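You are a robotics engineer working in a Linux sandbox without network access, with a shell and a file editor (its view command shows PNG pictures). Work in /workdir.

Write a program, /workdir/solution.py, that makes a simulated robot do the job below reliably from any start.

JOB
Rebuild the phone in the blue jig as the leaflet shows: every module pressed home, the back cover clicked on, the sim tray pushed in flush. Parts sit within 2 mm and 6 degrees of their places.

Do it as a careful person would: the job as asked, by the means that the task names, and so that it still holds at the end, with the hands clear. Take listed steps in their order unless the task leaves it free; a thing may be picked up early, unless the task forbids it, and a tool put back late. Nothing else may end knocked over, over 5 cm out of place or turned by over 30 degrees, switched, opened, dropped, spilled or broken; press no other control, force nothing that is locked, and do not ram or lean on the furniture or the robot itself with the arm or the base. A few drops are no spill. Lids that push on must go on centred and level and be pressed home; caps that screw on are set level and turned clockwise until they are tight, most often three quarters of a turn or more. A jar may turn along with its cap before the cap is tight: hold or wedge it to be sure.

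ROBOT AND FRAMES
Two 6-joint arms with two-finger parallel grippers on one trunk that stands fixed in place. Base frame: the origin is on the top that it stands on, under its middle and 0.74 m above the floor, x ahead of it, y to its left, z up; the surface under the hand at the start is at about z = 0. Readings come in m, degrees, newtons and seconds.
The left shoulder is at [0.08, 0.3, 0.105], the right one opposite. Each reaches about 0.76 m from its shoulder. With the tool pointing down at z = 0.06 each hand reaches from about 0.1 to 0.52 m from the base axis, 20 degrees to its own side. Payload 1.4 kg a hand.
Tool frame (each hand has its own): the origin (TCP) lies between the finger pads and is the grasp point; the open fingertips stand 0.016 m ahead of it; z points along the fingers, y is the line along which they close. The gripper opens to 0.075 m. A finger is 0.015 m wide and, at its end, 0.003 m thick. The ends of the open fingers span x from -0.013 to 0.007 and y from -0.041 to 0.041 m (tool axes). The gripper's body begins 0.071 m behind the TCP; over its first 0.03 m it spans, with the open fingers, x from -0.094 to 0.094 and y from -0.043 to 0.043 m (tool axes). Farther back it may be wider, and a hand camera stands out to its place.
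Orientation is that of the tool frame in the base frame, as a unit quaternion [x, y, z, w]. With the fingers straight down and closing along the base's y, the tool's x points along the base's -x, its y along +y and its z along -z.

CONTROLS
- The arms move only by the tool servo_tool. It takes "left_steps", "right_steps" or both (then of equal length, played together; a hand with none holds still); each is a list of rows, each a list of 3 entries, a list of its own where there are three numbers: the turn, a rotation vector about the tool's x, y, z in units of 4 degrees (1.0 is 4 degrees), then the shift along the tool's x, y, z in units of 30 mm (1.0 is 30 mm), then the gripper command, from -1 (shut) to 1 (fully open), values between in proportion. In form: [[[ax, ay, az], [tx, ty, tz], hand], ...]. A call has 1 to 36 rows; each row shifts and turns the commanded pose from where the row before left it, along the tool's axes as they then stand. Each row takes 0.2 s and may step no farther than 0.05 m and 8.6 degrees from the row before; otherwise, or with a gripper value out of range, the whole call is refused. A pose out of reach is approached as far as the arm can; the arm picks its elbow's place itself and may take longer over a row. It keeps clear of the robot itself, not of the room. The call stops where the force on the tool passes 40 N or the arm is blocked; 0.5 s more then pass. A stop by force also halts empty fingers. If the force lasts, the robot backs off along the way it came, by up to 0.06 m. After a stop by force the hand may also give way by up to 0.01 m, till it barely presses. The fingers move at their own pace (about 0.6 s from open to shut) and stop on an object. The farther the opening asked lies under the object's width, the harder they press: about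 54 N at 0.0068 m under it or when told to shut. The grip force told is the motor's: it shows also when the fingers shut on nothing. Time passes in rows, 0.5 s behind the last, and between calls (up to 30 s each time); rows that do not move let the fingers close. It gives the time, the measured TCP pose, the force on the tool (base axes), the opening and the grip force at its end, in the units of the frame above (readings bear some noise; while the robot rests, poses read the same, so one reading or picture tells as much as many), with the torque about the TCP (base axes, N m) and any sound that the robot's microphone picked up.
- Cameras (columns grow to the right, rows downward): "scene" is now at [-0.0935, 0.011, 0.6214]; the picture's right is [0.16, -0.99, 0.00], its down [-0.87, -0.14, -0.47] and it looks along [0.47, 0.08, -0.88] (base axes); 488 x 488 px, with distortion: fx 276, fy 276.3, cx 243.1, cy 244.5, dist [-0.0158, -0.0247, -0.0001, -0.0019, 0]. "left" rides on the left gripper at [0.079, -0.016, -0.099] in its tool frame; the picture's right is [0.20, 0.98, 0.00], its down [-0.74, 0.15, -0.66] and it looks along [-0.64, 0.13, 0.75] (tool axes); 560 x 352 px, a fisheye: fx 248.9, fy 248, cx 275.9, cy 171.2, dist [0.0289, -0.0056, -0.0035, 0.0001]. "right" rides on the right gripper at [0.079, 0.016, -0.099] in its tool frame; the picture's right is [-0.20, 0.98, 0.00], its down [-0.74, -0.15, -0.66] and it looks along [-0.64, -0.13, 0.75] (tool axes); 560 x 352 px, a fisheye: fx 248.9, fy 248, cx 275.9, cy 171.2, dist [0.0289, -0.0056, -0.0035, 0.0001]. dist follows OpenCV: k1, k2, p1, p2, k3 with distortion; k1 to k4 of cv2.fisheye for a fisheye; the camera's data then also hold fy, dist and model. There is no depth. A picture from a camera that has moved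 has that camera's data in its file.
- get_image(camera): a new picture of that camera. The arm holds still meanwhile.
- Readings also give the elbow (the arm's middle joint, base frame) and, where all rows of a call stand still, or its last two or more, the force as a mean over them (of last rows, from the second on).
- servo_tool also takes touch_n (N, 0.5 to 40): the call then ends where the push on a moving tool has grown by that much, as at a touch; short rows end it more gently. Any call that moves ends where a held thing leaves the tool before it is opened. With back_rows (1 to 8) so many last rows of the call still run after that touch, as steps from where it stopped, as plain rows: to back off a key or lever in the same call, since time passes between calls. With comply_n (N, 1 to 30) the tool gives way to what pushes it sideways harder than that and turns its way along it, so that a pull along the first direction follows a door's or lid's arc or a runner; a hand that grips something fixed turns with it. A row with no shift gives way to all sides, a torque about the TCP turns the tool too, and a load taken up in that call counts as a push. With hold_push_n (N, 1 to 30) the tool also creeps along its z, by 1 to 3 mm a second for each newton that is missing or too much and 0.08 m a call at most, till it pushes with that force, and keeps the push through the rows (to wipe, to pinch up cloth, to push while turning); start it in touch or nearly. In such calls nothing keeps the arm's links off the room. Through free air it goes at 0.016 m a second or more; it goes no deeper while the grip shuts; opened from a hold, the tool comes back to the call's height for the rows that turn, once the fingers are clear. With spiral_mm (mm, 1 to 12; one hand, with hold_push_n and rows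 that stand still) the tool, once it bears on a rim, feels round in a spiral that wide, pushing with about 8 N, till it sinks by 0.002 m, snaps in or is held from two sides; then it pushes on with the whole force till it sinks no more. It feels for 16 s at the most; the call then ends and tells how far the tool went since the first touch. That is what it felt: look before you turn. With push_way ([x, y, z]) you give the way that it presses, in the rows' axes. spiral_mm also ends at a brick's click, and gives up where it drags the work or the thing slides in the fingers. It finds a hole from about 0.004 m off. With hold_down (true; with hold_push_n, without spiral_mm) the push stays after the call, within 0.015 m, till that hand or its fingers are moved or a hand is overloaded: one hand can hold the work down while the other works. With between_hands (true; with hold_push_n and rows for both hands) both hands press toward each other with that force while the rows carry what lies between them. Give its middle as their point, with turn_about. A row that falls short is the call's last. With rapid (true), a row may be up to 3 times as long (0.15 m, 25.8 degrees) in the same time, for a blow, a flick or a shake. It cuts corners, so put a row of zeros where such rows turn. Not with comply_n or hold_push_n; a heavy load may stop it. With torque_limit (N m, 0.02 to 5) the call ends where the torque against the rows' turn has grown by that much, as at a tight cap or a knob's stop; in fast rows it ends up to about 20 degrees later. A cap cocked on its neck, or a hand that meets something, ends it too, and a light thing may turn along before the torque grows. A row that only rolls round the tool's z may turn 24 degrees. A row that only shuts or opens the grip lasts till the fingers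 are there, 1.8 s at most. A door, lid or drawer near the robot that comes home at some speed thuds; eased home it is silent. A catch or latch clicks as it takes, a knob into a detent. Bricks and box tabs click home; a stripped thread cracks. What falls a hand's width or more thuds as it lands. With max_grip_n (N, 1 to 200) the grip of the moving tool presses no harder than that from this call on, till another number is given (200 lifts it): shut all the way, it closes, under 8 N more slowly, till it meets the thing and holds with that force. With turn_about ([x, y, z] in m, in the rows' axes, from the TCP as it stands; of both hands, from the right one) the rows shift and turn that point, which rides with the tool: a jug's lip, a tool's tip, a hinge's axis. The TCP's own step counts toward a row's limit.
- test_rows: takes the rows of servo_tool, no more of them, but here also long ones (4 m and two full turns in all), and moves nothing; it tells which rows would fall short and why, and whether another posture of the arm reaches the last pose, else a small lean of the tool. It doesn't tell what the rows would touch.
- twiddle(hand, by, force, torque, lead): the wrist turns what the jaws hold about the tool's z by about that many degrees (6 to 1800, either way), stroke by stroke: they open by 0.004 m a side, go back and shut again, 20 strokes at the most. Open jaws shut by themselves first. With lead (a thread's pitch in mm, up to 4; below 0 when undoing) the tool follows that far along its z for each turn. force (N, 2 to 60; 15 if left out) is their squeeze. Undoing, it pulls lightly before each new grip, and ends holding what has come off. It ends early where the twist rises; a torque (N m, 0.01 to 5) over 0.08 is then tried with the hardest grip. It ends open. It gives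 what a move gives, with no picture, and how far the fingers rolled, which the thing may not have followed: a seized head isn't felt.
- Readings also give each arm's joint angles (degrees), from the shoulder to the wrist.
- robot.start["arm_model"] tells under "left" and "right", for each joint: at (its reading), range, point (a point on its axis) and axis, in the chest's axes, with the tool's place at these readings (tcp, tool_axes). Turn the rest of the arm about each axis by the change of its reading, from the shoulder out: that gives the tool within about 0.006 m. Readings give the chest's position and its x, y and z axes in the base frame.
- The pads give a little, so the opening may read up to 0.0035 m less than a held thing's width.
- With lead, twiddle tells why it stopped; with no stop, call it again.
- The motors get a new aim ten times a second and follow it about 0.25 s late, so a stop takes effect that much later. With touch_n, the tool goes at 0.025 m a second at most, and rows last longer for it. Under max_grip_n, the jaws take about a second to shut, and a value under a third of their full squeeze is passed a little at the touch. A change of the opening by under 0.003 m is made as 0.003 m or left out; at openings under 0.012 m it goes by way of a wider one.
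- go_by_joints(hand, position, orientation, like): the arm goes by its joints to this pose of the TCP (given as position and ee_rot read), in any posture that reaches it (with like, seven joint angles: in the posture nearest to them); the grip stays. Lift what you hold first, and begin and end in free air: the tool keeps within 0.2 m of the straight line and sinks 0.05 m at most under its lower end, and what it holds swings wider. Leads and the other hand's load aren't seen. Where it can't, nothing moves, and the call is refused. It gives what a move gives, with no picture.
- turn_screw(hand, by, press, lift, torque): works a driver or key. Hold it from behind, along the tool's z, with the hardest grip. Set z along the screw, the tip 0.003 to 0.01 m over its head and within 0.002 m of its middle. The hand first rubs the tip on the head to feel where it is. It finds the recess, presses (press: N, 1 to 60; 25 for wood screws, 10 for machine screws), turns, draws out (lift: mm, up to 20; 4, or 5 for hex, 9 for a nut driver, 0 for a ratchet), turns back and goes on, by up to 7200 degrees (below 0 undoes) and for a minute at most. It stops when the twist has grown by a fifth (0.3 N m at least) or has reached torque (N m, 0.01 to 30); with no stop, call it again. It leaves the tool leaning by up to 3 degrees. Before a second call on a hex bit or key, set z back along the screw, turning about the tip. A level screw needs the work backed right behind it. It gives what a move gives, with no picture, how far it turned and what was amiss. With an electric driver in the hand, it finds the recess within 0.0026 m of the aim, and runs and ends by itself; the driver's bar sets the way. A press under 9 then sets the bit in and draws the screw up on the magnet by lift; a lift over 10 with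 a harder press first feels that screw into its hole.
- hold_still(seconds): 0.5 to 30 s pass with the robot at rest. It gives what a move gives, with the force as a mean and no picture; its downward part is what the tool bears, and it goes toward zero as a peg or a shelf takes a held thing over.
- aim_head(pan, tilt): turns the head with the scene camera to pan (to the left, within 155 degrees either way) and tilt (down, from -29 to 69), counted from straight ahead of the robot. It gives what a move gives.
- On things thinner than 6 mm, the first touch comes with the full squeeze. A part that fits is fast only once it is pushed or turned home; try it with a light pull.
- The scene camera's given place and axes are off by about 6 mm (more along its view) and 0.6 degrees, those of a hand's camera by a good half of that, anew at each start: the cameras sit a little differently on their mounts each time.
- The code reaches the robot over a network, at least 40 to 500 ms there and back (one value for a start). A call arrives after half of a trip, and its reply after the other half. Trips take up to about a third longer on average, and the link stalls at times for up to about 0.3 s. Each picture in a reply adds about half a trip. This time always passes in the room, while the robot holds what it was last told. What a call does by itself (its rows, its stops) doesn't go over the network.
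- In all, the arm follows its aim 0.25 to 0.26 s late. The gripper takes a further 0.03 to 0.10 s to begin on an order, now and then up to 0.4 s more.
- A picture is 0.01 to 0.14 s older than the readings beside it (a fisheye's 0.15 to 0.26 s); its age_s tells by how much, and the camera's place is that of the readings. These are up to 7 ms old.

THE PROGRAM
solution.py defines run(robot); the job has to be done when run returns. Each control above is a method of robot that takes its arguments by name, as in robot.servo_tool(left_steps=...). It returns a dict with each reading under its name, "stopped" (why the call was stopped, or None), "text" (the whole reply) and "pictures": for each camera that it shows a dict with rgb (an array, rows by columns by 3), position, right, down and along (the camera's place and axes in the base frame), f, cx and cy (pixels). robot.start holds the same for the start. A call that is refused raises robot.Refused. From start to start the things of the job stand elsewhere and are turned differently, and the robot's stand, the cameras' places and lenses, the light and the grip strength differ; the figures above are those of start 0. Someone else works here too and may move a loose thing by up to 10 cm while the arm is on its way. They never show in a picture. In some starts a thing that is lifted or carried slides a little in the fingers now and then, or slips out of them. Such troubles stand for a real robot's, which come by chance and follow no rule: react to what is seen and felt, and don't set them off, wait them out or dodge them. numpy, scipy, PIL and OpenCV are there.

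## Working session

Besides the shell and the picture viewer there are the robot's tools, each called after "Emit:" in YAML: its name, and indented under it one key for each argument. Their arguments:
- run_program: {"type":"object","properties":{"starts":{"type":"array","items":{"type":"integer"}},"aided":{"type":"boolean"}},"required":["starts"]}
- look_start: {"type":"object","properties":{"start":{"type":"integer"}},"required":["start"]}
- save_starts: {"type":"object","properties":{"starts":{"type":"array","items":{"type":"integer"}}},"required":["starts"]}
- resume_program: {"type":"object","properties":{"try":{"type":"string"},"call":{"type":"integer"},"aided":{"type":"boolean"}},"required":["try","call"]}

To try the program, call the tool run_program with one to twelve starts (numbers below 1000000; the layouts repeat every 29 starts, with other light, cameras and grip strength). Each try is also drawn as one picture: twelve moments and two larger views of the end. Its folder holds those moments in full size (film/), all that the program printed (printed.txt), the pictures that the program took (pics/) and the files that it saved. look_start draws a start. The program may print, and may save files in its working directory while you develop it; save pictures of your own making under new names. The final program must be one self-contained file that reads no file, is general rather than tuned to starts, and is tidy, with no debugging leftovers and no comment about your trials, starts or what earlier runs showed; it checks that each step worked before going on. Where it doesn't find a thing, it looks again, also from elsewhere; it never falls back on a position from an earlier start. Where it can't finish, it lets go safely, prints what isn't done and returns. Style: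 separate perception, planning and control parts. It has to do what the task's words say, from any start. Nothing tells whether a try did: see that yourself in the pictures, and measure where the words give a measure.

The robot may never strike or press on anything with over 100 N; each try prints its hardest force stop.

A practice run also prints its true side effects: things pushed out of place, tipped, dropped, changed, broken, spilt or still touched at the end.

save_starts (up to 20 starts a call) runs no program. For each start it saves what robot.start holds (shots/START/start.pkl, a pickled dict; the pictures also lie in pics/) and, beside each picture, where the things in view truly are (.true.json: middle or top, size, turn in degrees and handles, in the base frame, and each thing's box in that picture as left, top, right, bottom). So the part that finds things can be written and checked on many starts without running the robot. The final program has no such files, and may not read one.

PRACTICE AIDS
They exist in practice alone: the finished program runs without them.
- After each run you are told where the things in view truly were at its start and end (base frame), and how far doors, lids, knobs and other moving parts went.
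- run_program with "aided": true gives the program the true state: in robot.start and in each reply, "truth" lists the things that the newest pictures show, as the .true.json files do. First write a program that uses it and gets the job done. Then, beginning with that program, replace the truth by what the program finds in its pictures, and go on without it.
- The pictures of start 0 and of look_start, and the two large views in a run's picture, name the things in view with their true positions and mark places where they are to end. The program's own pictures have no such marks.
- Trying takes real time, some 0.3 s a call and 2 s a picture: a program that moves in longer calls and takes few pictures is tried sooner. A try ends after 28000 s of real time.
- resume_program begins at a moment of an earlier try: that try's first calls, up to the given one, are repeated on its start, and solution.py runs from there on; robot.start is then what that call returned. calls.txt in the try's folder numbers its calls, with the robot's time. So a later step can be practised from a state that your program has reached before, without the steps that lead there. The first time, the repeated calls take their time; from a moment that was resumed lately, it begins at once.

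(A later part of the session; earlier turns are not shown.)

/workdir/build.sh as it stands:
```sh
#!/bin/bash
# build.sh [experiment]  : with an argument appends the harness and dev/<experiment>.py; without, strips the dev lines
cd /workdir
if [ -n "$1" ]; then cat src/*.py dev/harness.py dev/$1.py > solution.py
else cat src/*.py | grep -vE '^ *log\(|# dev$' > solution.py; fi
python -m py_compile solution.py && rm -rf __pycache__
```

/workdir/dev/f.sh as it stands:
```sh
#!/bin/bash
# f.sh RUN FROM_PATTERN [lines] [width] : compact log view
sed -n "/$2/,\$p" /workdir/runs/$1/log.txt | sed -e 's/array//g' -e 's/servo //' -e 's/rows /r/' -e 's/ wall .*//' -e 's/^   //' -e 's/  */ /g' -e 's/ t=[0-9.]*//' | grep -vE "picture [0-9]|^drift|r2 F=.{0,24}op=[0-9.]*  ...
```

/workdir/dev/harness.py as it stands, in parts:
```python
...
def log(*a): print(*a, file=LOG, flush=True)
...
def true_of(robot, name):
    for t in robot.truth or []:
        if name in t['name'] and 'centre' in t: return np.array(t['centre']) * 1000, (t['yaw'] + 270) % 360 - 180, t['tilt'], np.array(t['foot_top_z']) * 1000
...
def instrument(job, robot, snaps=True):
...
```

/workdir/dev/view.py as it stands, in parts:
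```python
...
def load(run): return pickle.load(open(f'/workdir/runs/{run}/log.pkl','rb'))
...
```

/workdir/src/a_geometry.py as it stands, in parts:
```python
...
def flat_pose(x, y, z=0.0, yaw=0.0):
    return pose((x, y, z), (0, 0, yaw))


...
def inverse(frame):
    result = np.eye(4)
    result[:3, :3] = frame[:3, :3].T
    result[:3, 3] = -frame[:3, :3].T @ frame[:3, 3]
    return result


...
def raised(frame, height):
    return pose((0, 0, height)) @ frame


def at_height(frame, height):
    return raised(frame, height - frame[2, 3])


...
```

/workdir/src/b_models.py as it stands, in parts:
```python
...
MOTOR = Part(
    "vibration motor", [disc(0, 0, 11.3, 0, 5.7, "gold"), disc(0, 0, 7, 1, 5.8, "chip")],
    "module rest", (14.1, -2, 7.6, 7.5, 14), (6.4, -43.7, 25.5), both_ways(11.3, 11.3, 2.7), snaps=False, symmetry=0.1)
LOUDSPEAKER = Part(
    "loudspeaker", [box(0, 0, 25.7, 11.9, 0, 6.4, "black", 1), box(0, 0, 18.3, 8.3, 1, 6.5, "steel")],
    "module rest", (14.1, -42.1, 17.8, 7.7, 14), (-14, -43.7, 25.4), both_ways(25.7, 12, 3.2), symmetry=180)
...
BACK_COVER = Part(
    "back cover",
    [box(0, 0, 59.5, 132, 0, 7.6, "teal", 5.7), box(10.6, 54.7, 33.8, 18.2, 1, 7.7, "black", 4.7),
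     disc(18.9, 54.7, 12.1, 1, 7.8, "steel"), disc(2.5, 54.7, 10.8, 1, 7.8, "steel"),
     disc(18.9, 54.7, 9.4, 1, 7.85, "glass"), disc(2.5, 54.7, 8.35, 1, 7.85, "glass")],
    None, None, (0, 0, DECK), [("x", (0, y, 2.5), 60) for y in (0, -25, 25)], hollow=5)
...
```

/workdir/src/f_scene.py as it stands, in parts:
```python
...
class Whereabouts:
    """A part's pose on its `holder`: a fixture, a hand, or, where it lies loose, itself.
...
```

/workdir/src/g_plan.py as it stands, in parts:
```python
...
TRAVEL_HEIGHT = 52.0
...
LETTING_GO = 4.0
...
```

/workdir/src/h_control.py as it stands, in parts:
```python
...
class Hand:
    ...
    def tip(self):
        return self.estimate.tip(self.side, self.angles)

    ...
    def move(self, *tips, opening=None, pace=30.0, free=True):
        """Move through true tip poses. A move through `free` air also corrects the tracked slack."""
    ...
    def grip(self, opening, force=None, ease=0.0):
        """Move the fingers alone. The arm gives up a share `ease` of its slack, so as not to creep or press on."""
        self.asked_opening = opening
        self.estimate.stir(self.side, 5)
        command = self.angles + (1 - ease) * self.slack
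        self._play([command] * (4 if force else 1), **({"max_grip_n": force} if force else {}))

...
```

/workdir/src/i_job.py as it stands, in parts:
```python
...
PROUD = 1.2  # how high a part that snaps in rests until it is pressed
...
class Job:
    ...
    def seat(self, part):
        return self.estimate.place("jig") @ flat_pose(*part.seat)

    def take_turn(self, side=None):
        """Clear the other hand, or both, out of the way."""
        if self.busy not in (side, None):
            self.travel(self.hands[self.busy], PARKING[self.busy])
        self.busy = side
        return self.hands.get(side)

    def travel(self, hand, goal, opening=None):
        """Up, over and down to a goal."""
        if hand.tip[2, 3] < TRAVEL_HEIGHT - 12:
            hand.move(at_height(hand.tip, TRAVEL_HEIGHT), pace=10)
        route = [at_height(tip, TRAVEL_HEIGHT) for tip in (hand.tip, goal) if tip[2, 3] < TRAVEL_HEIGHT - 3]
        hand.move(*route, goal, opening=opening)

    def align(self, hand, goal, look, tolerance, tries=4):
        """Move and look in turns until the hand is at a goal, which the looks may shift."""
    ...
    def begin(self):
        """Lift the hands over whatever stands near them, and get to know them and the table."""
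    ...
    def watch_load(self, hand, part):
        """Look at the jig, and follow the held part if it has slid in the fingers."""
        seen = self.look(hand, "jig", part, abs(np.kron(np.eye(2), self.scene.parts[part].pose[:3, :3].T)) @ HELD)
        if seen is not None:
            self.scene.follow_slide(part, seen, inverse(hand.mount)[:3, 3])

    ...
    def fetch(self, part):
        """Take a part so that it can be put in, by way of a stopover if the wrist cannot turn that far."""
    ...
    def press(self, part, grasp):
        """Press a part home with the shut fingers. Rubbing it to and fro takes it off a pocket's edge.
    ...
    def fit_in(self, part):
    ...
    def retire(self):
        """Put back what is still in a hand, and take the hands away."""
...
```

```bash
cd /workdir && cp -r src dev/src_0700 && cat dev/exp13.py && python - <<'E'
import glob,re,collections
d=collections.defaultdict(list)
for f in sorted(glob.glob('runs/03[01]_*/log.txt')):
    part=None
    for l in open(f):
        m=re.match(r'== @\d+ press (.*?) (left|right)',l)
        if m: part=m.group(1)
        m=re.match(r'touch \[(.*)\]',l)
        if m: t=float(m.group(1).split()[2])
        m=re.match(r'after \[(.*)\] (\w+)',l)
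        if m: d[part].append((round(t,1),round(float(m.group(1).split()[2]),1),m.group(2)[0]))
for k,v in d.items(): print(k,' '.join('%s/%s%s'%(a,b,'' if c=='T' or k in('earpiece','battery','vibration motor') else '!') for a,b,c in v))
E
python - <<'E'
import pickle
s=pickle.load(open('/workdir/shots/0/start.pkl','rb'))
print(s['arm_model']['left']['range'])
E
```

```text
def main(robot):
    job = Job(robot); instrument(job, robot); restore(job, robot); part = SIM_TRAY
    job.is_flush(part)
    for stop in (2.5, 1.5, 1, 0.5, 0):
        hand, tip = job.first_reachable(pushing_poses(flat_pose(*part.seat)))
        goal = lambda out: job.estimate.place("jig") @ pose((-out, 0, 0)) @ tip
        job.travel(hand, goal(RUN_UP), 0)
        job.align(hand, lambda: goal(RUN_UP - 3), lambda: job.look(hand, "jig"), (1, 1))
        for out in (17, 11, stop + 2, stop): hand.move(goal(out), pace=2, free=False)
        log('stop', stop, (hand.tip - goal(0))[:3, 3])
        hand.move(goal(15), pace=6)
        job.is_flush(part); log('TRUE', true_of(robot, part.name), true_of(robot, 'phone frame'))
    job.fit_in(part); log('TRUE', true_of(robot, part.name), true_of(robot, 'phone frame'))
    job.retire()
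port board 1.8/0.8 1.2/0.2 1.8/0.8 1.6/0.3 1.7/0.4 1.4/0.5 1.3/0.1 1.0/-0.1 1.1/0.1 2.0/0.5 1.1/-0.1 1.4/0.3 1.1/-0.2 1.5/0.7 1.5/0.3 1.1/-0.1 1.8/0.4 -0.1/-0.8! -0.1/-0.7! -0.1/-0.6! 1.3/0.7
main board 1.4/0.2 0.9/-0.5 0.7/-0.7 0.5/-0.6 0.7/-0.2 0.2/-0.9 1.0/-0.0 0.4/-0.6 0.6/-0.4 0.5/-0.6 0.5/-0.4 0.7/-0.3 0.1/-1.0 0.7/-0.5 0.4/-0.6 -0.0/-0.9 1.4/0.4 0.9/-0.3
radio shield 1.7/0.7 1.4/0.3 1.2/-0.3 1.6/0.6 1.7/0.3 1.5/0.6 2.0/0.8 1.5/0.2 1.4/0.1 1.8/0.6 0.8/0.0 1.4/0.5 0.7/-0.3 1.7/0.6 1.0/-0.1 0.9/-0.2 2.5/1.4 1.0/0.2
shield plate 2.0/0.6 1.3/0.3 0.6/-0.4 1.4/0.5 0.9/-0.3 1.4/0.2 0.7/-0.1 1.1/0.1 1.3/0.3 1.1/-0.1 1.1/-0.5 0.4/-0.8 1.5/0.4 0.5/-0.6 0.8/-0.2 2.6/1.7 1.2/-0.2
earpiece 0.2/0.2 -0.1/-0.2 -0.9/-1.0 -0.2/-0.1 -0.4/-0.4 -0.2/0.3 -0.1/-0.1 -0.8/-1.0 0.2/0.3 -0.8/-0.7 -0.6/-1.0 -1.0/-1.1 0.2/0.1 -0.6/-0.9 -0.9/-0.7 1.2/1.2 1.2/1.3 1.2/1.1 0.6/0.6 -0.7/-0.5
small camera 1.2/0.0 0.4/-0.4 0.8/-0.2 0.9/-0.2 0.6/-0.2 0.7/-0.1 0.7/-0.7 0.7/-0.2 1.0/-0.2 0.3/-0.9 0.7/-0.4 1.1/0.1 0.3/-0.9 0.3/-0.8 1.3/0.2 0.8/0.1
large camera 1.4/0.0 0.9/-0.1 1.0/-0.1 1.2/0.3 1.4/0.2 1.4/0.3 0.8/-0.2 1.1/-0.1 1.3/0.2 0.6/-0.3 0.3/-0.4 1.0/-0.1 0.9/-0.2 0.8/-0.2 1.6/0.6 0.9/0.1
vibration motor 0.2/0.1 -0.1/-0.0 -0.1/0.4 -0.5/-0.5 0.0/-0.3 -0.5/-0.3 -0.8/-0.6 -0.5/-0.5 0.2/0.5 0.0/-0.1 -0.9/-0.7 -0.2/-0.7 -0.6/-0.5 -0.9/-0.5 -0.0/-0.3 -0.1/-0.1
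loudspeaker 1.0/-0.1 1.2/-0.1 0.8/-0.2 0.2/-0.5 0.5/0.4 0.4/-0.8 0.1/-1.1 1.0/0.0 1.7/0.6 0.6/-0.5 0.5/-0.7 0.5/-0.8 1.6/0.4 0.8/-0.3 1.1/0.1 1.3/0.0
battery 0.4/0.5 0.2/0.3 0.1/0.1 -0.2/-0.3 -0.2/-0.4 0.1/-0.5 0.9/0.7 0.5/0.2 -0.3/-0.5 -0.0/0.0 -0.6/-0.5 -0.1/-0.1 -0.5/-0.5 -0.5/-0.0 0.4/0.7 0.4/0.5
link strip 2.4/1.2 0.8/-0.1 2.3/1.4 1.1/0.1 1.9/0.7 0.6/-0.1 1.1/-0.1 1.9/0.6 1.4/0.3 0.7/-0.6 0.5/0.0 1.2/-0.1 1.1/0.2 1.1/0.0 2.0/0.9
back cover 0.6/-0.6 0.5/-0.9 0.0/-1.2 -0.7/-1.5 0.4/-0.9 -0.1/1.7 0.3/-0.7 -0.3/-1.4 0.2/-1.6 -0.1/-1.4 0.0/-1.2 -0.3/-1.7 -0.5/-1.8 1.0/0.2 0.5/-0.2
[[-148.0, 173.0], [-88.0, 118.0], [0.0, 0.0], [2.0, 175.0], [-88.0, 88.0], [2.0, 178.0], [-118.0, 118.0]]
```

```bash
cd /workdir && dev/f.sh 031_start77 "lay_in back cover" 45 170
```

```text
== @463 lay_in back cover
#464 left r5 F=[-0.2, -0.3, -0.9] op=59.5 gf=13.6 
#465 left r20 F=[0.3, 1.9, -0.8] op=59.5 gf=13.8 
L111 jig m0.87 s2.6 jump [-0.1 -1.1 0.2] tip [ 0.5 -1.3 46.6] | m0.81 e0.65 px5167 rel [ 0.2 -1.5 15. 1.4 0. 0.2] TRUE [218. 19. 47.] 0 tilt 1
L112 jig m0.86 s1.6 jump [ 0.3 0.2 -0.1] tip [ 0.5 -0.2 33.6] | m0.82 e0.52 px5203 rel [ 0.2 -0.3 2.2 1. -0.1 -0.1] TRUE [218. 20. 34.] 0 tilt 1
drop 1.5499999999999998 hover 5.0
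L113 jig m0.86 s1.0 jump [ 0.2 0. -0.1] tip [ 0.4 -0.3 32.4] | m0.82 e0.52 px5249 rel [-0. -0.3 1. 1. -0.1 -0. ] TRUE [218. 20. 33.] 0 tilt 1
L114 jig m0.86 s0.9 jump [ 0.2 -0. -0.3] tip [ 0.5 -0.3 32.3] | m0.82 e0.52 px5279 rel [ 0.1 -0.3 0.8 1.4 0.1 -0.1] TRUE [219. 20. 33.] 0 tilt 1
L115 jig m0.86 s0.7 jump [-0.3 -0.2 -0.1] tip [ 0. -0.4 32. ] | m0.83 e0.54 px5286 rel [-0.4 -0.3 0.8 1.1 -0.3 -0.3] TRUE [218. 20. 33.] 0 tilt 1
release [ 0.04 -0.34 0.61]
#492 left r1 F=[0.3, -0.1, 0.3] op=63.4 gf=0.0 
#493 left r4 F=[-0.2, 0.0, 0.0] op=63.4 gf=0.0 
L116 jig m0.85 s1.3 jump [ 0.2 -0.1 -0.2] tip [-0.3 2.6 33. ] | m0.80 e0.51 px5476 rel [-0.6 -0. 0.8 1.4 -0.3 -0.4] TRUE [218. 20. 33.] 0 tilt 1
== @494 press back cover left yaw -90 pitch 0 cost 2.4
#496 left r1 F=[-1.1, 2.5, -0.3] op=33.4 gf=0.0 
L117 jig m0.82 s3.2 jump [ 0.2 0.5 -0.4] tip [ 0.2 0.6 39.1]
#501 left r3 F=[0.4, 1.4, 3.4] op=0.0 gf=40.1 
touch [0.39 0.31 1.04]
#502 left r3 F=[-0.5, 1.7, 12.0] op=0.0 gf=39.6 
#503 left r3 F=[0.3, -2.0, 17.8] op=0.0 gf=40.1 
#504 left r3 F=[-0.1, -2.8, 21.6] op=0.0 gf=40.3 
#505 left r3 F=[0.5, -1.4, 26.2] op=0.0 gf=40.1 NOTE ['heard: snap']
#506 left r5 F=[0.1, -0.9, 4.7] op=0.0 gf=40.1 
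after [1.03 1.35 0.23] True
#507 left r3 F=[1.5, -3.0, -0.3] op=0.0 gf=39.9 NOTE ['heard: pop']
== @507 press port board right yaw 0 pitch 0 cost 0.0
#508 left r17 F=[1.3, 0.6, 1.7] op=0.0 gf=40.4 
#509 right r14 F=[0.0, -0.8, -0.1] op=0.0 gf=39.7 
L118 jig m0.83 s4.3 jump [ 0.6 -0.3 -1.5] tip [ 0.2 -57.5 38.1]
L119 jig m0.83 s1.8 jump [ 0.1 -0.2 -0.3] tip [ 0.2 -57.5 39.7]
#515 right r4 F=[0.5, -0.4, 1.3] op=0.0 gf=40.4 
touch [ 0.21 -0.06 -0.05]
#516 right r3 F=[0.4, -0.3, 8.6] op=0.0 gf=39.9 
#517 right r3 F=[1.6, -0.6, 14.9] op=0.0 gf=40.4 
#518 right r3 F=[1.7, -0.1, 19.1] op=0.0 gf=39.8 
#519 right r3 F=[1.9, -0.6, 23.5] op=0.0 gf=39.7 
#520 right r3 F=[2.5, 0.3, 27.1] op=0.0 gf=39.6 
#521 right r5 F=[1.0, 0.0, 2.0] op=0.0 gf=40.2 
after [-0.15 -0.52 -0.77] False
#522 right r18 F=[0.9, 1.3, 6.4] op=0.0 gf=39.8 
#523 right r5 F=[-0.5, -0.9, 1.3] op=0.0 gf=39.9 
#524 right r3 F=[0.4, 0.8, 9.8] op=0.0 gf=40.4 
#525 right r3 F=[1.1, -0.7, 13.8] op=0.0 gf=40.7 
#526 right r3 F=[3.1, -0.2, 19.3] op=0.0 gf=40.1 
#527 right r3 F=[2.1, 0.0, 24.2] op=0.0 gf=39.8 
```

```bash
cd /workdir && cat > dev/fin.py <<'E'
import sys,pickle,numpy as np,glob
np.set_printoptions(suppress=True,linewidth=200,precision=1)
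for run in sys.argv[1:]:
  for d in sorted(glob.glob('/workdir/runs/'+run+'*')):
    r=pickle.load(open(d+'/rec.pkl','rb'))['rec']
    last={}
    for n,k,rep in r:
        for t in rep.get('truth') or []:
            if 'centre' in t: last[t['name']]=t
    f=[v for k,v in last.items() if 'phone frame' in k][0]; a=np.radians(f['yaw']+90); R=np.array([[np.cos(a),np.sin(a),0],[-np.sin(a),np.cos(a),0],[0,0,1]])
    print(d.split('/')[-1])
    for k,t in last.items():
        p=R@((np.array(t['centre'])-[*f['centre'][:2],0])*1000)
        if abs(p[:2]).max()<80: print('  ',k,p,'yaw',(t['yaw']-f['yaw']+180)%360-180,'tilt',t['tilt'],np.array(t['foot_top_z'])*1000)
E
python dev/fin.py 031_start77 031_start76; grep -E "^== @[0-9]+ press|^touch|^after|pop" runs/031_start77/log.txt | sed 's/ cost.*//' | paste -sd' ' | sed 's/== @/\n/g' | cut -c1-220
```

```text
031_start77
   earpiece [-16.  55.  28.] yaw 0.0 tilt 0 [25. 31.]
   phone battery [ -6. -12.  28.] yaw 0.0 tilt 0 [25. 31.]
   main board [ 0. 29. 29.] yaw 0.0 tilt 0 [28. 31.]
   shield plate [-10.  29.  31.] yaw 0.0 tilt 0 [29. 32.]
   radio shield [15. 37. 31.] yaw 1.0 tilt 0 [29. 32.]
   large camera [18. 55. 28.] yaw 0.0 tilt 0 [25. 32.]
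   small camera [ 2. 55. 28.] yaw 0.0 tilt 0 [25. 32.]
   port board [  0. -57.  27.] yaw -1.0 tilt 0 [25. 30.]
   loudspeaker [-14. -43.  28.] yaw 0.0 tilt 0 [25. 31.]
   link strip [ 22. -18.  30.] yaw 0.0 tilt 0 [27. 32.]
   back cover [ 0.  1. 33.] yaw 0.0 tilt 1 [29. 38.]
   vibration motor [  7. -43.  30.] yaw 5.0 tilt 90 [23. 37.]
   open phone frame [ 0.  0. 26.] yaw 0.0 tilt 0 [22. 30.]
031_start76
   earpiece [-16.  54.  28.] yaw 0.0 tilt 0 [25. 31.]
   phone battery [ -5. -13.  28.] yaw 0.0 tilt 0 [25. 31.]
   loaded sim tray [-14.  29.  25.] yaw 0.0 tilt 0 [25. 26.]
   main board [ 0. 29. 29.] yaw 1.0 tilt 0 [28. 31.]
   shield plate [-10.  28.  31.] yaw 0.0 tilt 0 [29. 32.]
   radio shield [15. 37. 31.] yaw 0.0 tilt 0 [29. 32.]
   large camera [19. 54. 28.] yaw 0.0 tilt 0 [25. 32.]
   small camera [ 2. 54. 28.] yaw 0.0 tilt 0 [25. 32.]
   port board [  0. -57.  27.] yaw 0.0 tilt 0 [25. 30.]
   loudspeaker [-14. -44.  28.] yaw 0.0 tilt 0 [25. 31.]
   link strip [ 23. -18.  30.] yaw 0.0 tilt 0 [27. 32.]
   back cover [ 0.  0. 31.] yaw 0.0 tilt 0 [28. 35.]
   vibration motor [  7. -44.  28.] yaw 0.0 tilt 0 [25. 31.]
   open phone frame [ 0.  0. 26.] yaw 0.0 tilt 0 [22. 30.]

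28 press port board right yaw 0 pitch 0 touch [-0.29  0.31  1.84] after [-0.95  0.59  0.4 ] True 
70 press main board left yaw 0 pitch -20 touch [-0.12 -1.16  1.41] after [-1.23 -1.44  0.44] True 
104 press radio shield left yaw 0 pitch 0 touch [ 0.98 -0.77  2.51] after [ 1.38 -0.65  1.36] True 
136 press shield plate left yaw 0 pitch 0 touch [-0.64 -1.23  2.57] after [-1.42 -1.54  1.68] True 
165 press earpiece left yaw 0 pitch 0 touch [-0.03  0.33  1.18] after [-1.35 -1.15  1.2 ] False after [-1.43 -1.31  1.31] False after [-1.33 -1.14  1.12] False 
192 press earpiece left yaw 0 pitch 0 touch [ 0.21 -0.49  0.61] after [ 0.75 -0.31  0.58] False 
246 press small camera left yaw 0 pitch 0 touch [-0.26 -0.31  1.34] after [-0.38 -0.75  0.22] True 
280 press large camera left yaw 0 pitch 0 touch [-0.78 -0.1   1.61] after [-0.88 -0.45  0.55] True 
317 press vibration motor right yaw 0 pitch 0 touch [-0.69 -0.21 -0.01] after [-1.86  1.34 -0.26] False 
355 press loudspeaker right yaw 0 pitch 0 touch [0.45 1.28 1.06] after [0.   1.59 0.15] True 
389 press battery right yaw 90 pitch 0 touch [0.61 0.45 0.36] after [ 1.19 -0.01  0.68] False 
432 press link strip right yaw 90 pitch 0 touch [0.35 0.67 1.12] after [0.65 0.65 0.03] True 
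494 press back cover left yaw -90 pitch 0 touch [0.39 0.31 1.04] after [1.03 1.35 0.23] True    #507 servo left rows 3  t=666.7 F=[1.5, -3.0, -0.3] op=0.0 gf=39.9 NOTE ['heard: pop'] 
507 press port board right yaw 0 pitch 0 touch [ 0.21 -0.06 -0.05] after [-0.15 -0.52 -0.77] False after [-1.38  0.51 -0.72] False after [-0.9   0.5  -0.58] False
```

```bash
cd /workdir && cat > dev/hist.py <<'E'
import sys,pickle,numpy as np,glob
np.set_printoptions(suppress=True,linewidth=200,precision=1)
for d in sorted(glob.glob('/workdir/runs/'+sys.argv[1]+'*')):
    r=pickle.load(open(d+'/rec.pkl','rb'))['rec']
    prev=None; out=[]
    for i,(n,k,rep) in enumerate(r):
        for t in rep.get('truth') or []:
            if sys.argv[2] in t['name'] and 'centre' in t and 'rest' not in t['name']:
                cur=(tuple((np.array(t['centre'])*1000).round().astype(int).tolist()),t['yaw'],t['tilt'])
                if cur!=prev: out.append('#%d %s y%.0f t%s'%(i+1,*cur))
                prev=cur
    print(d.split('/')[-1],'; '.join(out[-int(sys.argv[3]):]))
E
python dev/hist.py 031_start77 motor 14; python dev/hist.py 03[01]_ motor 4 | sed 's/([0-9, -]*, \([0-9]*\))/z\1/g'; grep -E "^== @(3|4)" runs/031_start77/log.txt | cut -c1-40 | paste -sd' '
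```

```text
031_start77 #323 (224, -23, 27) y-90 t0; #324 (224, -23, 28) y-90 t0; #325 (224, -23, 27) y-90 t0; #328 (224, -23, 28) y-90 t0; #346 (226, -23, 30) y-85 t90; #395 (225, -23, 30) y-85 t90; #471 (225, -23, 30) y-84 t90; #475 (225, -24, 30) y-84 t89; #480 (225, -23, 30) y-84 t90; #484 (226, -24, 30) y-84 t89; #489 (225, -24, 30) y-84 t90; #503 (225, -23, 30) y-84 t90; #505 (225, -23, 29) y-84 t90; #507 (225, -23, 30) y-85 t90
030_start59 #527 z28 y-86 t0; #532 z28 y-85 t0; #542 z28 y-86 t0; #558 z28 y-85 t0
030_start61 #505 z28 y-89 t0; #527 z27 y-89 t0; #529 z28 y-89 t0; #579 z28 y-89 t0
030_start62 #538 z28 y-94 t0; #576 z28 y-94 t0; #594 z27 y-94 t0; #597 z28 y-94 t0
030_start64 #431 z27 y-84 t0; #434 z28 y-84 t0; #520 z28 y-84 t1; #522 z28 y-84 t0
030_start65 #458 z28 y-94 t0; #503 z28 y-94 t0; #534 z28 y-94 t2; #535 z28 y-94 t0
030_start71 #339 z27 y-91 t1; #341 z28 y-91 t0; #376 z27 y-91 t0; #377 z28 y-91 t0
031_start58 #6 z17 y-91 t0
031_start60 #426 z27 y-95 t0; #427 z28 y-95 t0; #465 z27 y-95 t0; #466 z28 y-95 t0
031_start66 #379 z27 y-90 t0; #380 z28 y-90 t0; #469 z27 y-90 t0; #471 z28 y-90 t0
031_start69 #606 z28 y-90 t0; #611 z28 y-90 t0; #623 z28 y-90 t2; #624 z28 y-90 t0
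031_start70 #458 z28 y-91 t0; #478 z28 y-91 t0; #493 z27 y-91 t0; #496 z28 y-91 t0
031_start72 #1 z17 y-59 t0
031_start73 #402 z27 y-90 t0; #403 z28 y-90 t0; #437 z27 y-90 t0; #440 z28 y-90 t0
031_start74 #456 z28 y-83 t0; #477 z28 y-80 t0; #482 z29 y-80 t16; #512 z29 y-80 t15
031_start75 #389 z27 y-89 t0; #390 z28 y-89 t0; #471 z27 y-89 t0; #473 z28 y-89 t0
031_start76 #419 z28 y-90 t0; #447 z28 y-91 t0; #461 z28 y-90 t0; #462 z28 y-90 t0
031_start77 #489 z30 y-84 t90; #503 z30 y-84 t90; #505 z29 y-84 t90; #507 z30 y-85 t90
031_start91 #429 z28 y-90 t0; #448 z28 y-91 t0; #451 z28 y-91 t0; #470 z28 y-90 t0
== @3 fit_in port board wall 17 == @3 fetch port board wall 17 == @3 choose port board  wall 17 == @4 pick port board right yaw 0 pitch  == @36 fit_in main board wall 97 == @36 fetch main board wall 97 == @36 choose main board  wall 97 == @49 pick main board left yaw 0 pitch  == @305 lay_in vibration motor wall 652 == @317 press vibration motor right yaw  == @330 fit_in loudspeaker wall 706 == @330 fetch loudspeaker wall 706 == @330 choose loudspeaker  wall 706 == @331 pick loudspeaker right yaw 0 pit == @339 lay_in loudspeaker wall 723 == @355 press loudspeaker right yaw 0 pi == @368 fit_in battery wall 785 == @368 fetch battery wall 785 == @368 choose battery  wall 785 == @369 pick battery right yaw 90 pitch  == @378 lay_in battery wall 805 == @389 press battery right yaw 90 pitch == @402 fit_in link strip wall 862 == @402 fetch link strip wall 862 == @402 choose link strip  wall 862 == @403 pick link strip right yaw 90 pit == @414 lay_in link strip wall 883 == @432 press link strip right yaw 90 pi == @439 fit_in back cover wall 935 == @439 fetch back cover wall 935 == @439 choose back cover  wall 935 == @441 pick back cover left yaw -90 pit == @463 lay_in back cover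 wall 975 == @494 press back cover left yaw -90 pi
```

```bash
cd /workdir && sed -n '/== @339 lay_in/,/== @368/p' runs/031_start77/log.txt | sed -e 's/array//g' -e 's/servo //' -e 's/  */ /g' -e 's/ t=[0-9.]*//' | grep -v "picture\|drift" | cut -c1-170; python - <<'E'
import pickle,numpy as np
r=pickle.load(open('/workdir/runs/031_start77/rec.pkl','rb'))['rec']
for i in range(326,349):
    n,k,rep=r[i]
    print(i+1,n,[(t['name'][:5],(np.array(t['centre'])*1000).round().tolist(),t['tilt']) for t in rep.get('truth') or [] if 'motor' in t['name'] or 'loudsp' in t['name']])
E
python dev/hist.py 031_start74 motor 6;  grep -E "^== @4" runs/031_start74/log.txt | cut -c1-36 | paste -sd' '
```

```text
== @339 lay_in loudspeaker wall 723
 #340 right rows 4 F=[0.7, 0.9, -0.8] op=11.1 gf=19.3 
 #341 right rows 10 F=[-1.1, 0.1, -0.4] op=11.1 gf=18.5 
L81 jig m0.90 s1.2 jump [-0.3 0.2 0.2] tip [-16.7 -43.5 47.4] | m0.87 e0.71 px574 rel [-2.2 -0. 19. -0.2 2.7 0.5] TRUE [202. -24. 47.] 1 tilt 0
 #343 right rows 2 F=[0.8, 0.2, -0.5] op=11.1 gf=18.8 
 #344 right rows 2 F=[0.0, 0.3, -0.4] op=11.1 gf=18.7 
L82 jig m0.90 s1.5 jump [ 0.4 -0.4 0.1] tip [-13.7 -44.1 36.3] | m0.82 e0.45 px584 rel [ 0.6 -0.5 7.9 0.1 1.3 0.2] TRUE [205. -24. 35.] 0 tilt 1
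drop 3.3398876510765505 hover 7.600000000000001
 #346 right rows 2 F=[-0.1, -1.1, 0.3] op=11.1 gf=18.6 
 #347 right rows 2 F=[0.2, 0.5, -0.2] op=11.1 gf=18.9 
 #348 right rows 2 F=[0.9, 0.4, 0.1] op=11.1 gf=18.7 
 #349 right rows 2 F=[0.6, 0.8, -0.4] op=11.1 gf=18.3 
 #350 right rows 2 F=[0.4, 0.8, -0.3] op=11.1 gf=18.4 
 #351 right rows 2 F=[-2.0, -3.6, -0.2] op=11.1 gf=18.8 
L83 jig m0.90 s1.6 jump [-0.1 0.2 -0.5] tip [-14.1 -43.4 32. ] | m0.86 e0.63 px525 rel [ 0.5 0.3 3.6 -0.2 -1.4 0.1] TRUE [205. -24. 32.] 1 tilt 0
release [0.3 0.33 0.12]
 #353 right rows 1 F=[0.5, -0.7, -0.9] op=16.1 gf=0.0 
 #354 right rows 4 F=[-0.7, -0.9, -0.8] op=16.1 gf=0.1 
L84 jig m0.90 s1.0 jump [ 0.2 0.4 -0.1] tip [-13.7 -43. 43.9] | m0.94 e0.52 px881 rel [ 0.1 -0.5 1.2 -2.4 -3. 0.2] TRUE [204. -24. 29.] 0 tilt 0
== @355 press loudspeaker right yaw 0 pitch 0 cost 0.0 wall 759
 #356 right rows 2 F=[-3.0, -1.8, -0.4] op=0.0 gf=28.4 
 #357 right rows 2 F=[-0.1, -0.2, 0.1] op=0.0 gf=28.3 
L85 jig m0.90 s1.0 jump [-0.3 -0.3 -0. ] tip [-14.3 -44.7 36. ]
 #359 right rows 2 F=[-0.4, -1.3, -0.8] op=0.0 gf=28.5 
 #360 right rows 2 F=[-0.7, -0.6, 0.2] op=0.0 gf=28.6 
L86 jig m0.90 s0.9 jump [ 0.3 0.1 -0.1] tip [-13.2 -43.2 36.3]
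 #362 right rows 2 F=[-0.2, 0.3, 0.0] op=0.0 gf=28.7 
L87 jig m0.90 s0.5 jump [-0.1 0. -0. ] tip [-13.9 -43.2 36.4]
 #364 right rows 4 F=[0.1, -0.1, 2.1] op=0.0 gf=29.3 
touch [0.45 1.28 1.06]
 #365 right rows 3 F=[0.9, -0.1, 9.8] op=0.0 gf=28.6 
 #366 right rows 3 F=[1.7, 1.4, 14.7] op=0.0 gf=28.2 NOTE ['heard: snap']
 #367 right rows 5 F=[1.0, 0.4, 0.9] op=0.0 gf=28.9 
after [0. 1.59 0.15] True
 #368 right rows 3 F=[0.5, -0.6, -0.4] op=0.0 gf=28.8 
RESULT loudspeaker (([204., -24., 28.]), 0.0, 0, ([25., 31.])) (([218., 20., 26.]), 0.0, 0, ([22., 30.]))
== @368 fit_in battery wall 785
327 servo_tool [('vibra', [224.0, -23.0, 27.0], 0), ('louds', [231.0, -220.0, 17.0], 0)]
328 servo_tool [('vibra', [224.0, -23.0, 28.0], 0), ('louds', [231.0, -220.0, 17.0], 0)]
329 servo_tool [('vibra', [224.0, -23.0, 28.0], 0), ('louds', [231.0, -220.0, 17.0], 0)]
330 get_image [('vibra', [224.0, -23.0, 28.0], 0), ('louds', [231.0, -220.0, 17.0], 0)]
331 test_rows [('vibra', [224.0, -23.0, 28.0], 0), ('louds', [231.0, -220.0, 17.0], 0)]
332 servo_tool [('vibra', [224.0, -23.0, 28.0], 0), ('louds', [231.0, -220.0, 17.0], 0)]
333 get_image [('vibra', [224.0, -23.0, 28.0], 0), ('louds', [231.0, -220.0, 17.0], 0)]
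334 servo_tool [('vibra', [224.0, -23.0, 28.0], 0), ('louds', [231.0, -220.0, 17.0], 0)]
335 get_image [('vibra', [224.0, -23.0, 28.0], 0), ('louds', [231.0, -220.0, 17.0], 0)]
336 servo_tool [('vibra', [224.0, -23.0, 28.0], 0), ('louds', [231.0, -220.0, 17.0], 0)]
337 get_image [('vibra', [224.0, -23.0, 28.0], 0), ('louds', [231.0, -220.0, 17.0], 0)]
338 servo_tool [('vibra', [224.0, -23.0, 28.0], 0), ('louds', [231.0, -219.0, 17.0], 0)]
339 servo_tool [('vibra', [224.0, -23.0, 28.0], 0), ('louds', [232.0, -219.0, 30.0], 0)]
340 servo_tool [('vibra', [224.0, -23.0, 28.0], 0), ('louds', [231.0, -220.0, 52.0], 0)]
341 servo_tool [('vibra', [224.0, -23.0, 28.0], 0), ('louds', [202.0, -24.0, 47.0], 0)]
342 get_image [('vibra', [224.0, -23.0, 28.0], 0), ('louds', [202.0, -24.0, 47.0], 0)]
343 servo_tool [('vibra', [224.0, -23.0, 28.0], 0), ('louds', [204.0, -24.0, 37.0], 0)]
344 servo_tool [('vibra', [224.0, -23.0, 28.0], 0), ('louds', [205.0, -24.0, 35.0], 1)]
345 get_image [('vibra', [224.0, -23.0, 28.0], 0), ('louds', [205.0, -24.0, 35.0], 1)]
346 servo_tool [('vibra', [226.0, -23.0, 30.0], 90), ('louds', [204.0, -24.0, 31.0], 0)]
347 servo_tool [('vibra', [226.0, -23.0, 30.0], 90), ('louds', [204.0, -24.0, 31.0], 0)]
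348 servo_tool [('vibra', [226.0, -23.0, 30.0], 90), ('louds', [205.0, -24.0, 31.0], 0)]
349 servo_tool [('vibra', [226.0, -23.0, 30.0], 90), ('louds', [205.0, -24.0, 31.0], 0)]
031_start74 #410 (275, 27, 28) y-83 t0; #454 (275, 27, 27) y-83 t0; #456 (275, 27, 28) y-83 t0; #477 (274, 27, 28) y-80 t0; #482 (275, 23, 29) y-80 t16; #512 (275, 23, 29) y-80 t15
== @4 pick port board right yaw 0 pi == @42 fit_in main board wall 101 == @42 fetch main board wall 101 == @42 choose main board  wall 101 == @400 press battery left yaw -90 p == @413 fit_in link strip wall 766 == @413 fetch link strip wall 766 == @413 choose link strip  wall 766 == @415 pick link strip right yaw 90 == @423 lay_in link strip wall 790 == @449 press link strip right yaw 9 == @457 fit_in back cover wall 856 == @457 fetch back cover wall 856 == @457 choose back cover  wall 856 == @460 pick back cover left yaw -90 == @471 lay_in back cover wall 885
```

```bash
cd /workdir && sed -n '/== @471 lay_in/,$p' runs/031_start74/log.txt | sed -e 's/array//g' -e 's/servo //' -e 's/  */ /g' -e 's/ t=[0-9.]*//' | grep -v "picture\|drift" | cut -c1-170 | head -48; python dev/hist.py 031_start74 "phone frame" 6; python dev/hist.py 02 motor 40 | grep -E " t([1-9][0-9]|[5-9])" | sed 's/([0-9, -]*, \([0-9]*\))/z\1/g' | cut -c1-600
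```

```text
== @471 lay_in back cover wall 885
 #472 left rows 5 F=[-0.4, 0.2, -0.7] op=59.1 gf=14.3 
 #473 left rows 17 F=[0.0, 1.0, 0.9] op=59.1 gf=14.3 
L112 jig m0.79 s2.7 jump [-0.6 -0.4 0.3] tip [-2. -1.6 46.9] | m0.83 e0.66 px6506 rel [-2.2 -2.2 15.1 1.5 0.6 -0.7] TRUE [266. 68. 46.] -1 tilt 1
 #475 left rows 2 F=[-0.3, -0.5, -0.5] op=59.1 gf=14.3 
 #476 left rows 2 F=[0.4, -0.4, 0.9] op=59.1 gf=14.5 
 #477 left rows 2 F=[-2.1, 1.3, -0.2] op=59.1 gf=14.7 
L113 jig m0.79 s1.7 jump [ 0.3 1. -0.1] tip [-0. 1.1 35.2] | m0.82 e0.73 px6554 rel [-0.2 1. 5. 0.1 -0.2 -0.2] TRUE [268. 70. 35.] 0 tilt 0
 #479 left rows 2 F=[-0.8, 1.2, -0.1] op=59.1 gf=14.7 
 #480 left rows 2 F=[1.0, 0.3, -0.1] op=59.1 gf=14.7 
L114 jig m0.81 s0.7 jump [-0.1 -0.3 0. ] tip [ 0.4 -1. 35.9] | m0.82 e0.66 px6553 rel [ 0.1 -1.1 5.4 0.3 -0.5 -0.3] TRUE [269. 68. 36.] 0 tilt 0
drop 1.5499999999999998 hover 5.0
 #482 left rows 2 F=[1.2, -0.8, 1.1] op=59.1 gf=14.4 
 #483 left rows 2 F=[-0.7, 0.8, 0.5] op=59.1 gf=14.4 
 #484 left rows 2 F=[-2.0, 1.2, -0.5] op=59.1 gf=13.9 
 #485 left rows 2 F=[0.6, -0.2, 1.9] op=59.1 gf=14.4 
 #486 left rows 2 F=[-0.5, 1.4, 0.7] op=59.1 gf=14.0 
 #487 left rows 2 F=[0.7, 1.0, 1.7] op=59.1 gf=14.6 
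L115 jig m0.78 s0.5 jump [-0. 0.2 0.1] tip [-0. 0.3 33.1] | m0.83 e0.65 px6551 rel [-0.2 0.1 2.9 0. -0.2 -0.1] TRUE [268. 69. 33.] 0 tilt 0
 #489 left rows 2 F=[-0.3, 0.8, 1.9] op=59.1 gf=14.8 
 #490 left rows 2 F=[0.3, -0.2, 2.1] op=59.1 gf=14.4 
 #491 left rows 2 F=[-2.3, 1.6, 1.8] op=59.1 gf=14.0 
 #492 left rows 2 F=[-0.4, 0.9, 1.0] op=59.1 gf=14.5 
 #493 left rows 2 F=[0.1, 0.0, 1.8] op=59.1 gf=14.5 
 #494 left rows 2 F=[-0.3, 0.9, 2.2] op=59.1 gf=14.4 
 #495 left rows 2 F=[0.3, 0.9, 2.2] op=59.1 gf=14.5 
 #496 left rows 2 F=[-1.3, 1.2, 2.5] op=59.1 gf=13.9 
L116 jig m0.78 s0.4 jump [ 0.2 -0.1 0. ] tip [ 0. 0.1 33.1] | m0.83 e0.64 px6557 rel [-0.2 -0.1 2.6 0.1 -0.4 -0.1] TRUE [268. 69. 33.] 0 tilt 0
release [0.01 0.4 0.7 ]
 #498 left rows 1 F=[-1.3, 1.7, 0.5] op=64.3 gf=0.0 
 #499 left rows 4 F=[-0.8, -0.2, -1.1] op=64.3 gf=0.1 
L117 jig m0.78 s2.1 jump [-0.7 -0.6 -0. ] tip [ 1.7 -6.1 40.1] | m0.78 e0.62 px6668 rel [-0.3 0.1 2.3 0.5 -0.8 -0. ] TRUE [268. 69. 33.] 0 tilt 0
== @500 press back cover left yaw -90 pitch 5 cost 4.0 wall 948
 #501 left rows 2 F=[2.5, -1.9, 0.9] op=52.1 gf=0.2 
 #502 left rows 1 F=[2.6, -3.3, 1.4] op=34.3 gf=0.1 
 #503 left rows 2 F=[-2.8, 1.0, -0.6] op=19.2 gf=0.1 
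 #504 left rows 2 F=[1.0, -2.2, 0.4] op=0.0 gf=26.8 
L118 jig m0.75 s4.0 jump [ 0.8 1.1 -1.4] tip [ 1. -4. 40.1]
 #506 left rows 2 F=[-0.6, 0.8, 0.6] op=0.0 gf=28.6 
 #507 left rows 2 F=[-0.3, 1.7, -0.5] op=0.0 gf=29.0 
L119 jig m0.75 s1.1 jump [ 0. -0.5 0.1] tip [ 0. -5.5 41.3]
 #509 left rows 4 F=[3.2, -2.7, 4.1] op=0.0 gf=29.0 
touch [ 0.15 -0.64 0.04]
 #510 left rows 3 F=[0.4, -0.4, 11.2] op=0.0 gf=28.9 
 #511 left rows 3 F=[-0.5, -1.3, 17.1] op=0.0 gf=28.5 
 #512 left rows 3 F=[-1.1, -1.9, 21.7] op=0.0 gf=29.0 
 #513 left rows 3 F=[-0.2, 0.0, 25.0] op=0.0 gf=29.0 NOTE ['heard: snap']
 #514 left rows 5 F=[-2.9, 1.8, 2.2] op=0.0 gf=28.7 
031_start74 #14 (268, 70, 26) y-90 t0
022_start9 #1 z17 y-81 t0; #293 z17 y-81 t1; #295 z30 y-81 t0; #296 z46 y-83 t0; #298 z39 y-83 t0; #299 z34 y-83 t0; #301 z34 y-83 t0; #302 z36 y-83 t0; #303 z35 y-83 t0; #305 z28 y-83 t0; #316 z28 y-83 t5; #318 z28 y-83 t4; #319 z28 y-84 t3; #320 z28 y-84 t0; #359 z27 y-84 t0; #360 z28 y-84 t0; #411 z27 y-84 t0; #412 z28 y-84 t0; #459 z27 y-84 t0; #460 z28 y-84 t0; #483 z28 y-101 t0; #496 z28 y-102 t0; #508 z27 y-102 t0; #511 z28 y-102 t0; #560 z28 y-102 t1; #561 z28 y-102 t0
027_start32 #1 z17 y-86 t0; #146 z17 y-86 t1; #147 z28 y-86 t1; #148 z52 y-86 t1; #149 z12 y-6 t90
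028_start41 #1 z17 y-98 t0; #350 z17 y-98 t1; #351 z28 y-98 t1; #352 z52 y-98 t1; #353 z29 y-86 t20; #372 z40 y-86 t20; #373 z47 y177 t1; #374 z47 y177 t1; #375 z37 y177 t1; #376 z34 y176 t1; #378 z31 y177 t0; #379 z31 y177 t0; #380 z31 y177 t1; #382 z28 y176 t0; #389 z27 y176 t1; #390 z28 y176 t0; #391 z27 y176 t1; #392 z27 y175 t1; #393 z28 y175 t0; #472 z28 y176 t0; #475 z27 y176 t0; #476 z28 y176 t0; #542 z27 y176 t0; #543 z28 y176 t0; #564 z28 y173 t0; #585 z27 y173 t0; #587 z28 y173 t0
029_start44 #1 z17 y-94 t0; #199 z17 y-94 t2; #200 z29 y-94 t2; #201 z53 y-94 t2; #203 z81 y-92 t75; #204 z28 y-90 t0; #257 z28 y-91 t2
029_start45 #6 z17 y-99 t0; #222 z17 y-99 t2; #223 z28 y-99 t2; #224 z52 y-99 t2; #226 z81 y-98 t75; #227 z3 y-148 t0
029_start46 #8 z17 y-70 t0; #200 z17 y-70 t0; #201 z29 y-71 t0; #202 z52 y-71 t0; #203 z53 y-70 t0; #204 z6 y-1 t90
029_start47 #1 z17 y-101 t0; #210 z17 y-101 t0; #211 z29 y-101 t0; #212 z53 y-101 t0; #213 z50 y-101 t0; #214 z30 y-103 t90
```

```bash
cd /workdir && cat > dev/t54.py <<'E'
import sys,pickle,numpy as np,glob,re
for d in sorted(glob.glob('/workdir/runs/02[2-8]*')+glob.glob('/workdir/runs/03*')):
    try: r=pickle.load(open(d+'/rec.pkl','rb'))['rec']
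    except Exception: continue
    steps=[(int(m.group(1)),m.group(2)) for m in re.finditer(r'== @(\d+) (\w+ \w+ ?\w*)',open(d+'/log.txt').read())]
    lines={int(m.group(1)):m.group(2) for m in re.finditer(r'#(\d+) (.*)',open(d+'/log.txt').read())}
    off=min(lines)-1 if lines else 0
    prev=None; pz={}
    for i,(n,k,rep) in enumerate(r):
        T={t['name']:t for t in rep.get('truth') or [] if 'centre' in t}
        t=T.get('vibration motor')
        if not t: continue
        step=[s for c,s in steps if c<i+1+off]; step=step[-1] if step else ''
        if prev and 26.5<prev['centre'][2]*1000<28.6 and prev['tilt']<3 and 'vibr' not in step and (abs(t['yaw']-prev['yaw'])>1.5 or abs(t['tilt']-prev['tilt'])>1.5):
            key=step.split()[1]; held=[(round(pz.get(nm,0)),round(v['centre'][2]*1000)) for nm,v in T.items() if key in nm and 'rest' not in nm]
            print(d[-11:],i+1+off,step,'dyaw',t['yaw']-prev['yaw'],'tilt',t['tilt'],held,re.sub(r't=[\d.]+ ','',lines[i+1+off])[6:90])
        prev=t; pz.update({nm:v['centre'][2]*1000 for nm,v in T.items()})
E
python dev/t54.py
```

```text
/022_start8 325 pick loudspeaker right dyaw -15.0 tilt 0 [(35, 29)] right rows 5  F=[0.9, 0.6, 1.2] op=11.0 gf=22.0 
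/022_start9 483 pick back cover dyaw -17.0 tilt 0 [(37, 33)] left rows 2  F=[-0.6, 1.1, -0.5] op=59.4 gf=15.5 
028_start40 1049 lay_in back cover dyaw 5.0 tilt 0 [(36, 33)] left rows 2  F=[-0.7, -0.2, 1.3] op=59.0 gf=13.6 NOTE ['stops so far: 1, the hardest
028_start41 564 lay_in back cover dyaw -3.0 tilt 0 [(36, 33)] left rows 2  F=[0.6, -0.4, 0.0] op=59.4 gf=12.8 
030_start59 330 lay_in loudspeaker wall dyaw 2.0 tilt 0 [(35, 31)] right rows 2  F=[0.9, -0.7, 0.2] op=11.4 gf=19.8 
030_start59 476 lay_in back cover dyaw 4.0 tilt 0 [(36, 33)] left rows 2  F=[-0.3, 1.5, -0.5] op=59.2 gf=13.6 
030_start62 406 lay_in loudspeaker wall dyaw -3.0 tilt 0 [(35, 31)] right rows 2  F=[-1.2, 0.5, 0.5] op=11.0 gf=23.6 
030_start64 309 lay_in loudspeaker wall dyaw 6.0 tilt 0 [(36, 31)] right rows 2  F=[0.0, 0.0, 0.1] op=11.0 gf=19.9 
030_start65 338 lay_in loudspeaker wall dyaw -5.0 tilt 0 [(35, 30)] right rows 2  F=[3.5, 4.4, 0.7] op=11.2 gf=16.8 
030_start65 534 push_flush sim tray dyaw 0.0 tilt 2 [(25, 27)] left rows 6  F=[-4.5, -0.8, -1.9] op=0.0 gf=7.7 
030_start65 535 push_flush sim tray dyaw 0.0 tilt 0 [(27, 25)] left rows 5  F=[0.4, 0.0, 0.4] op=0.0 gf=7.6 
031_start60 347 lay_in loudspeaker wall dyaw -7.0 tilt 0 [(31, 31)] right rows 2  F=[-0.2, -0.7, -0.2] op=11.2 gf=19.3 
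031_start60 349 lay_in loudspeaker wall dyaw 2.0 tilt 0 [(31, 31)] right rows 2  F=[1.1, 0.0, -0.7] op=11.2 gf=19.3 
031_start69 623 push_flush sim tray dyaw 0.0 tilt 2 [(25, 26)] left rows 6  F=[-5.3, 0.0, -4.5] op=0.0 gf=7.4 
031_start69 624 push_flush sim tray dyaw 0.0 tilt 0 [(26, 25)] left rows 5  F=[-0.1, 0.0, -0.7] op=0.0 gf=6.7 
031_start74 363 lay_in loudspeaker wall dyaw 7.0 tilt 0 [(32, 31)] right rows 2  F=[0.7, 2.0, -0.6] op=11.1 gf=21.9 
031_start74 477 lay_in back cover dyaw 3.0 tilt 0 [(35, 35)] left rows 2  F=[-2.1, 1.3, -0.2] op=59.1 gf=14.7 
031_start74 482 lay_in back cover dyaw 0.0 tilt 16 [(36, 33)] left rows 2  F=[1.2, -0.8, 1.1] op=59.1 gf=14.4 
031_start77 346 lay_in loudspeaker wall dyaw 5.0 tilt 90 [(35, 31)] right rows 2  F=[-0.1, -1.1, 0.3] op=11.1 gf=18.6 
```

```bash
cd /workdir
cat > dev/exp17.py <<'E'
def main(robot):
    job = Job(robot); instrument(job, robot, False); job.begin()
    job.fit_in(MOTOR)
    def mot():
        t = true_of(robot, 'vibration motor'); return (t[1], t[2])
    for part, heights in ((LOUDSPEAKER, (5.5, 4.5, 3.5, 2.5, 1.5)), (BACK_COVER, (4, 3, 2, 1))):
        job.fetch(part)
        hand, where = job.take_turn(job.grasp.side), job.scene.parts[part]
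        goal = lambda h: raised(job.seat(part), h) @ inverse(where.pose)
        look = lambda: job.watch_load(hand, part)
        job.travel(hand, at_height(goal(0), TRAVEL_HEIGHT - 5)); look(); hand.move(goal(10))
        job.align(hand, lambda: goal(8), look, (0.7, 1.0), 2)
        for h in heights:
            out = []
            for k in range(5):
                a = mot(); hand.move(goal(h), pace=6); b = mot(); z = hand.tip[2, 3] - goal(0)[2, 3]; off = (hand.tip - goal(0))[:2, 3]; tz = true_of(robot, part.name)[0][2]
                hand.move(goal(8), pace=6); c = mot()
                out.append('z%.1f(%d) %s d%d/%d t%d' % (z, tz, off.round(1), b[0] - a[0], c[0] - b[0], c[1]))
            log('KICK', part.name, h, ' | '.join(out))
        job.align(hand, lambda: goal(4.5), look, (0.5, 1.0), 3)
        a = mot(); hand.grip(job.grasp.width + LETTING_GO); b = mot()
        job.scene.parts[part] = Whereabouts("jig", raised(flat_pose(*part.seat), PROUD))
        hand.move(raised(hand.tip, 12), pace=6); c = mot(); tz = true_of(robot, part.name)
        job.press(part, job.grasp)
        log('KICK drop', a, b, c, mot(), tz)
    job.retire()
E
./build.sh exp17
```

```text
(no output)
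```

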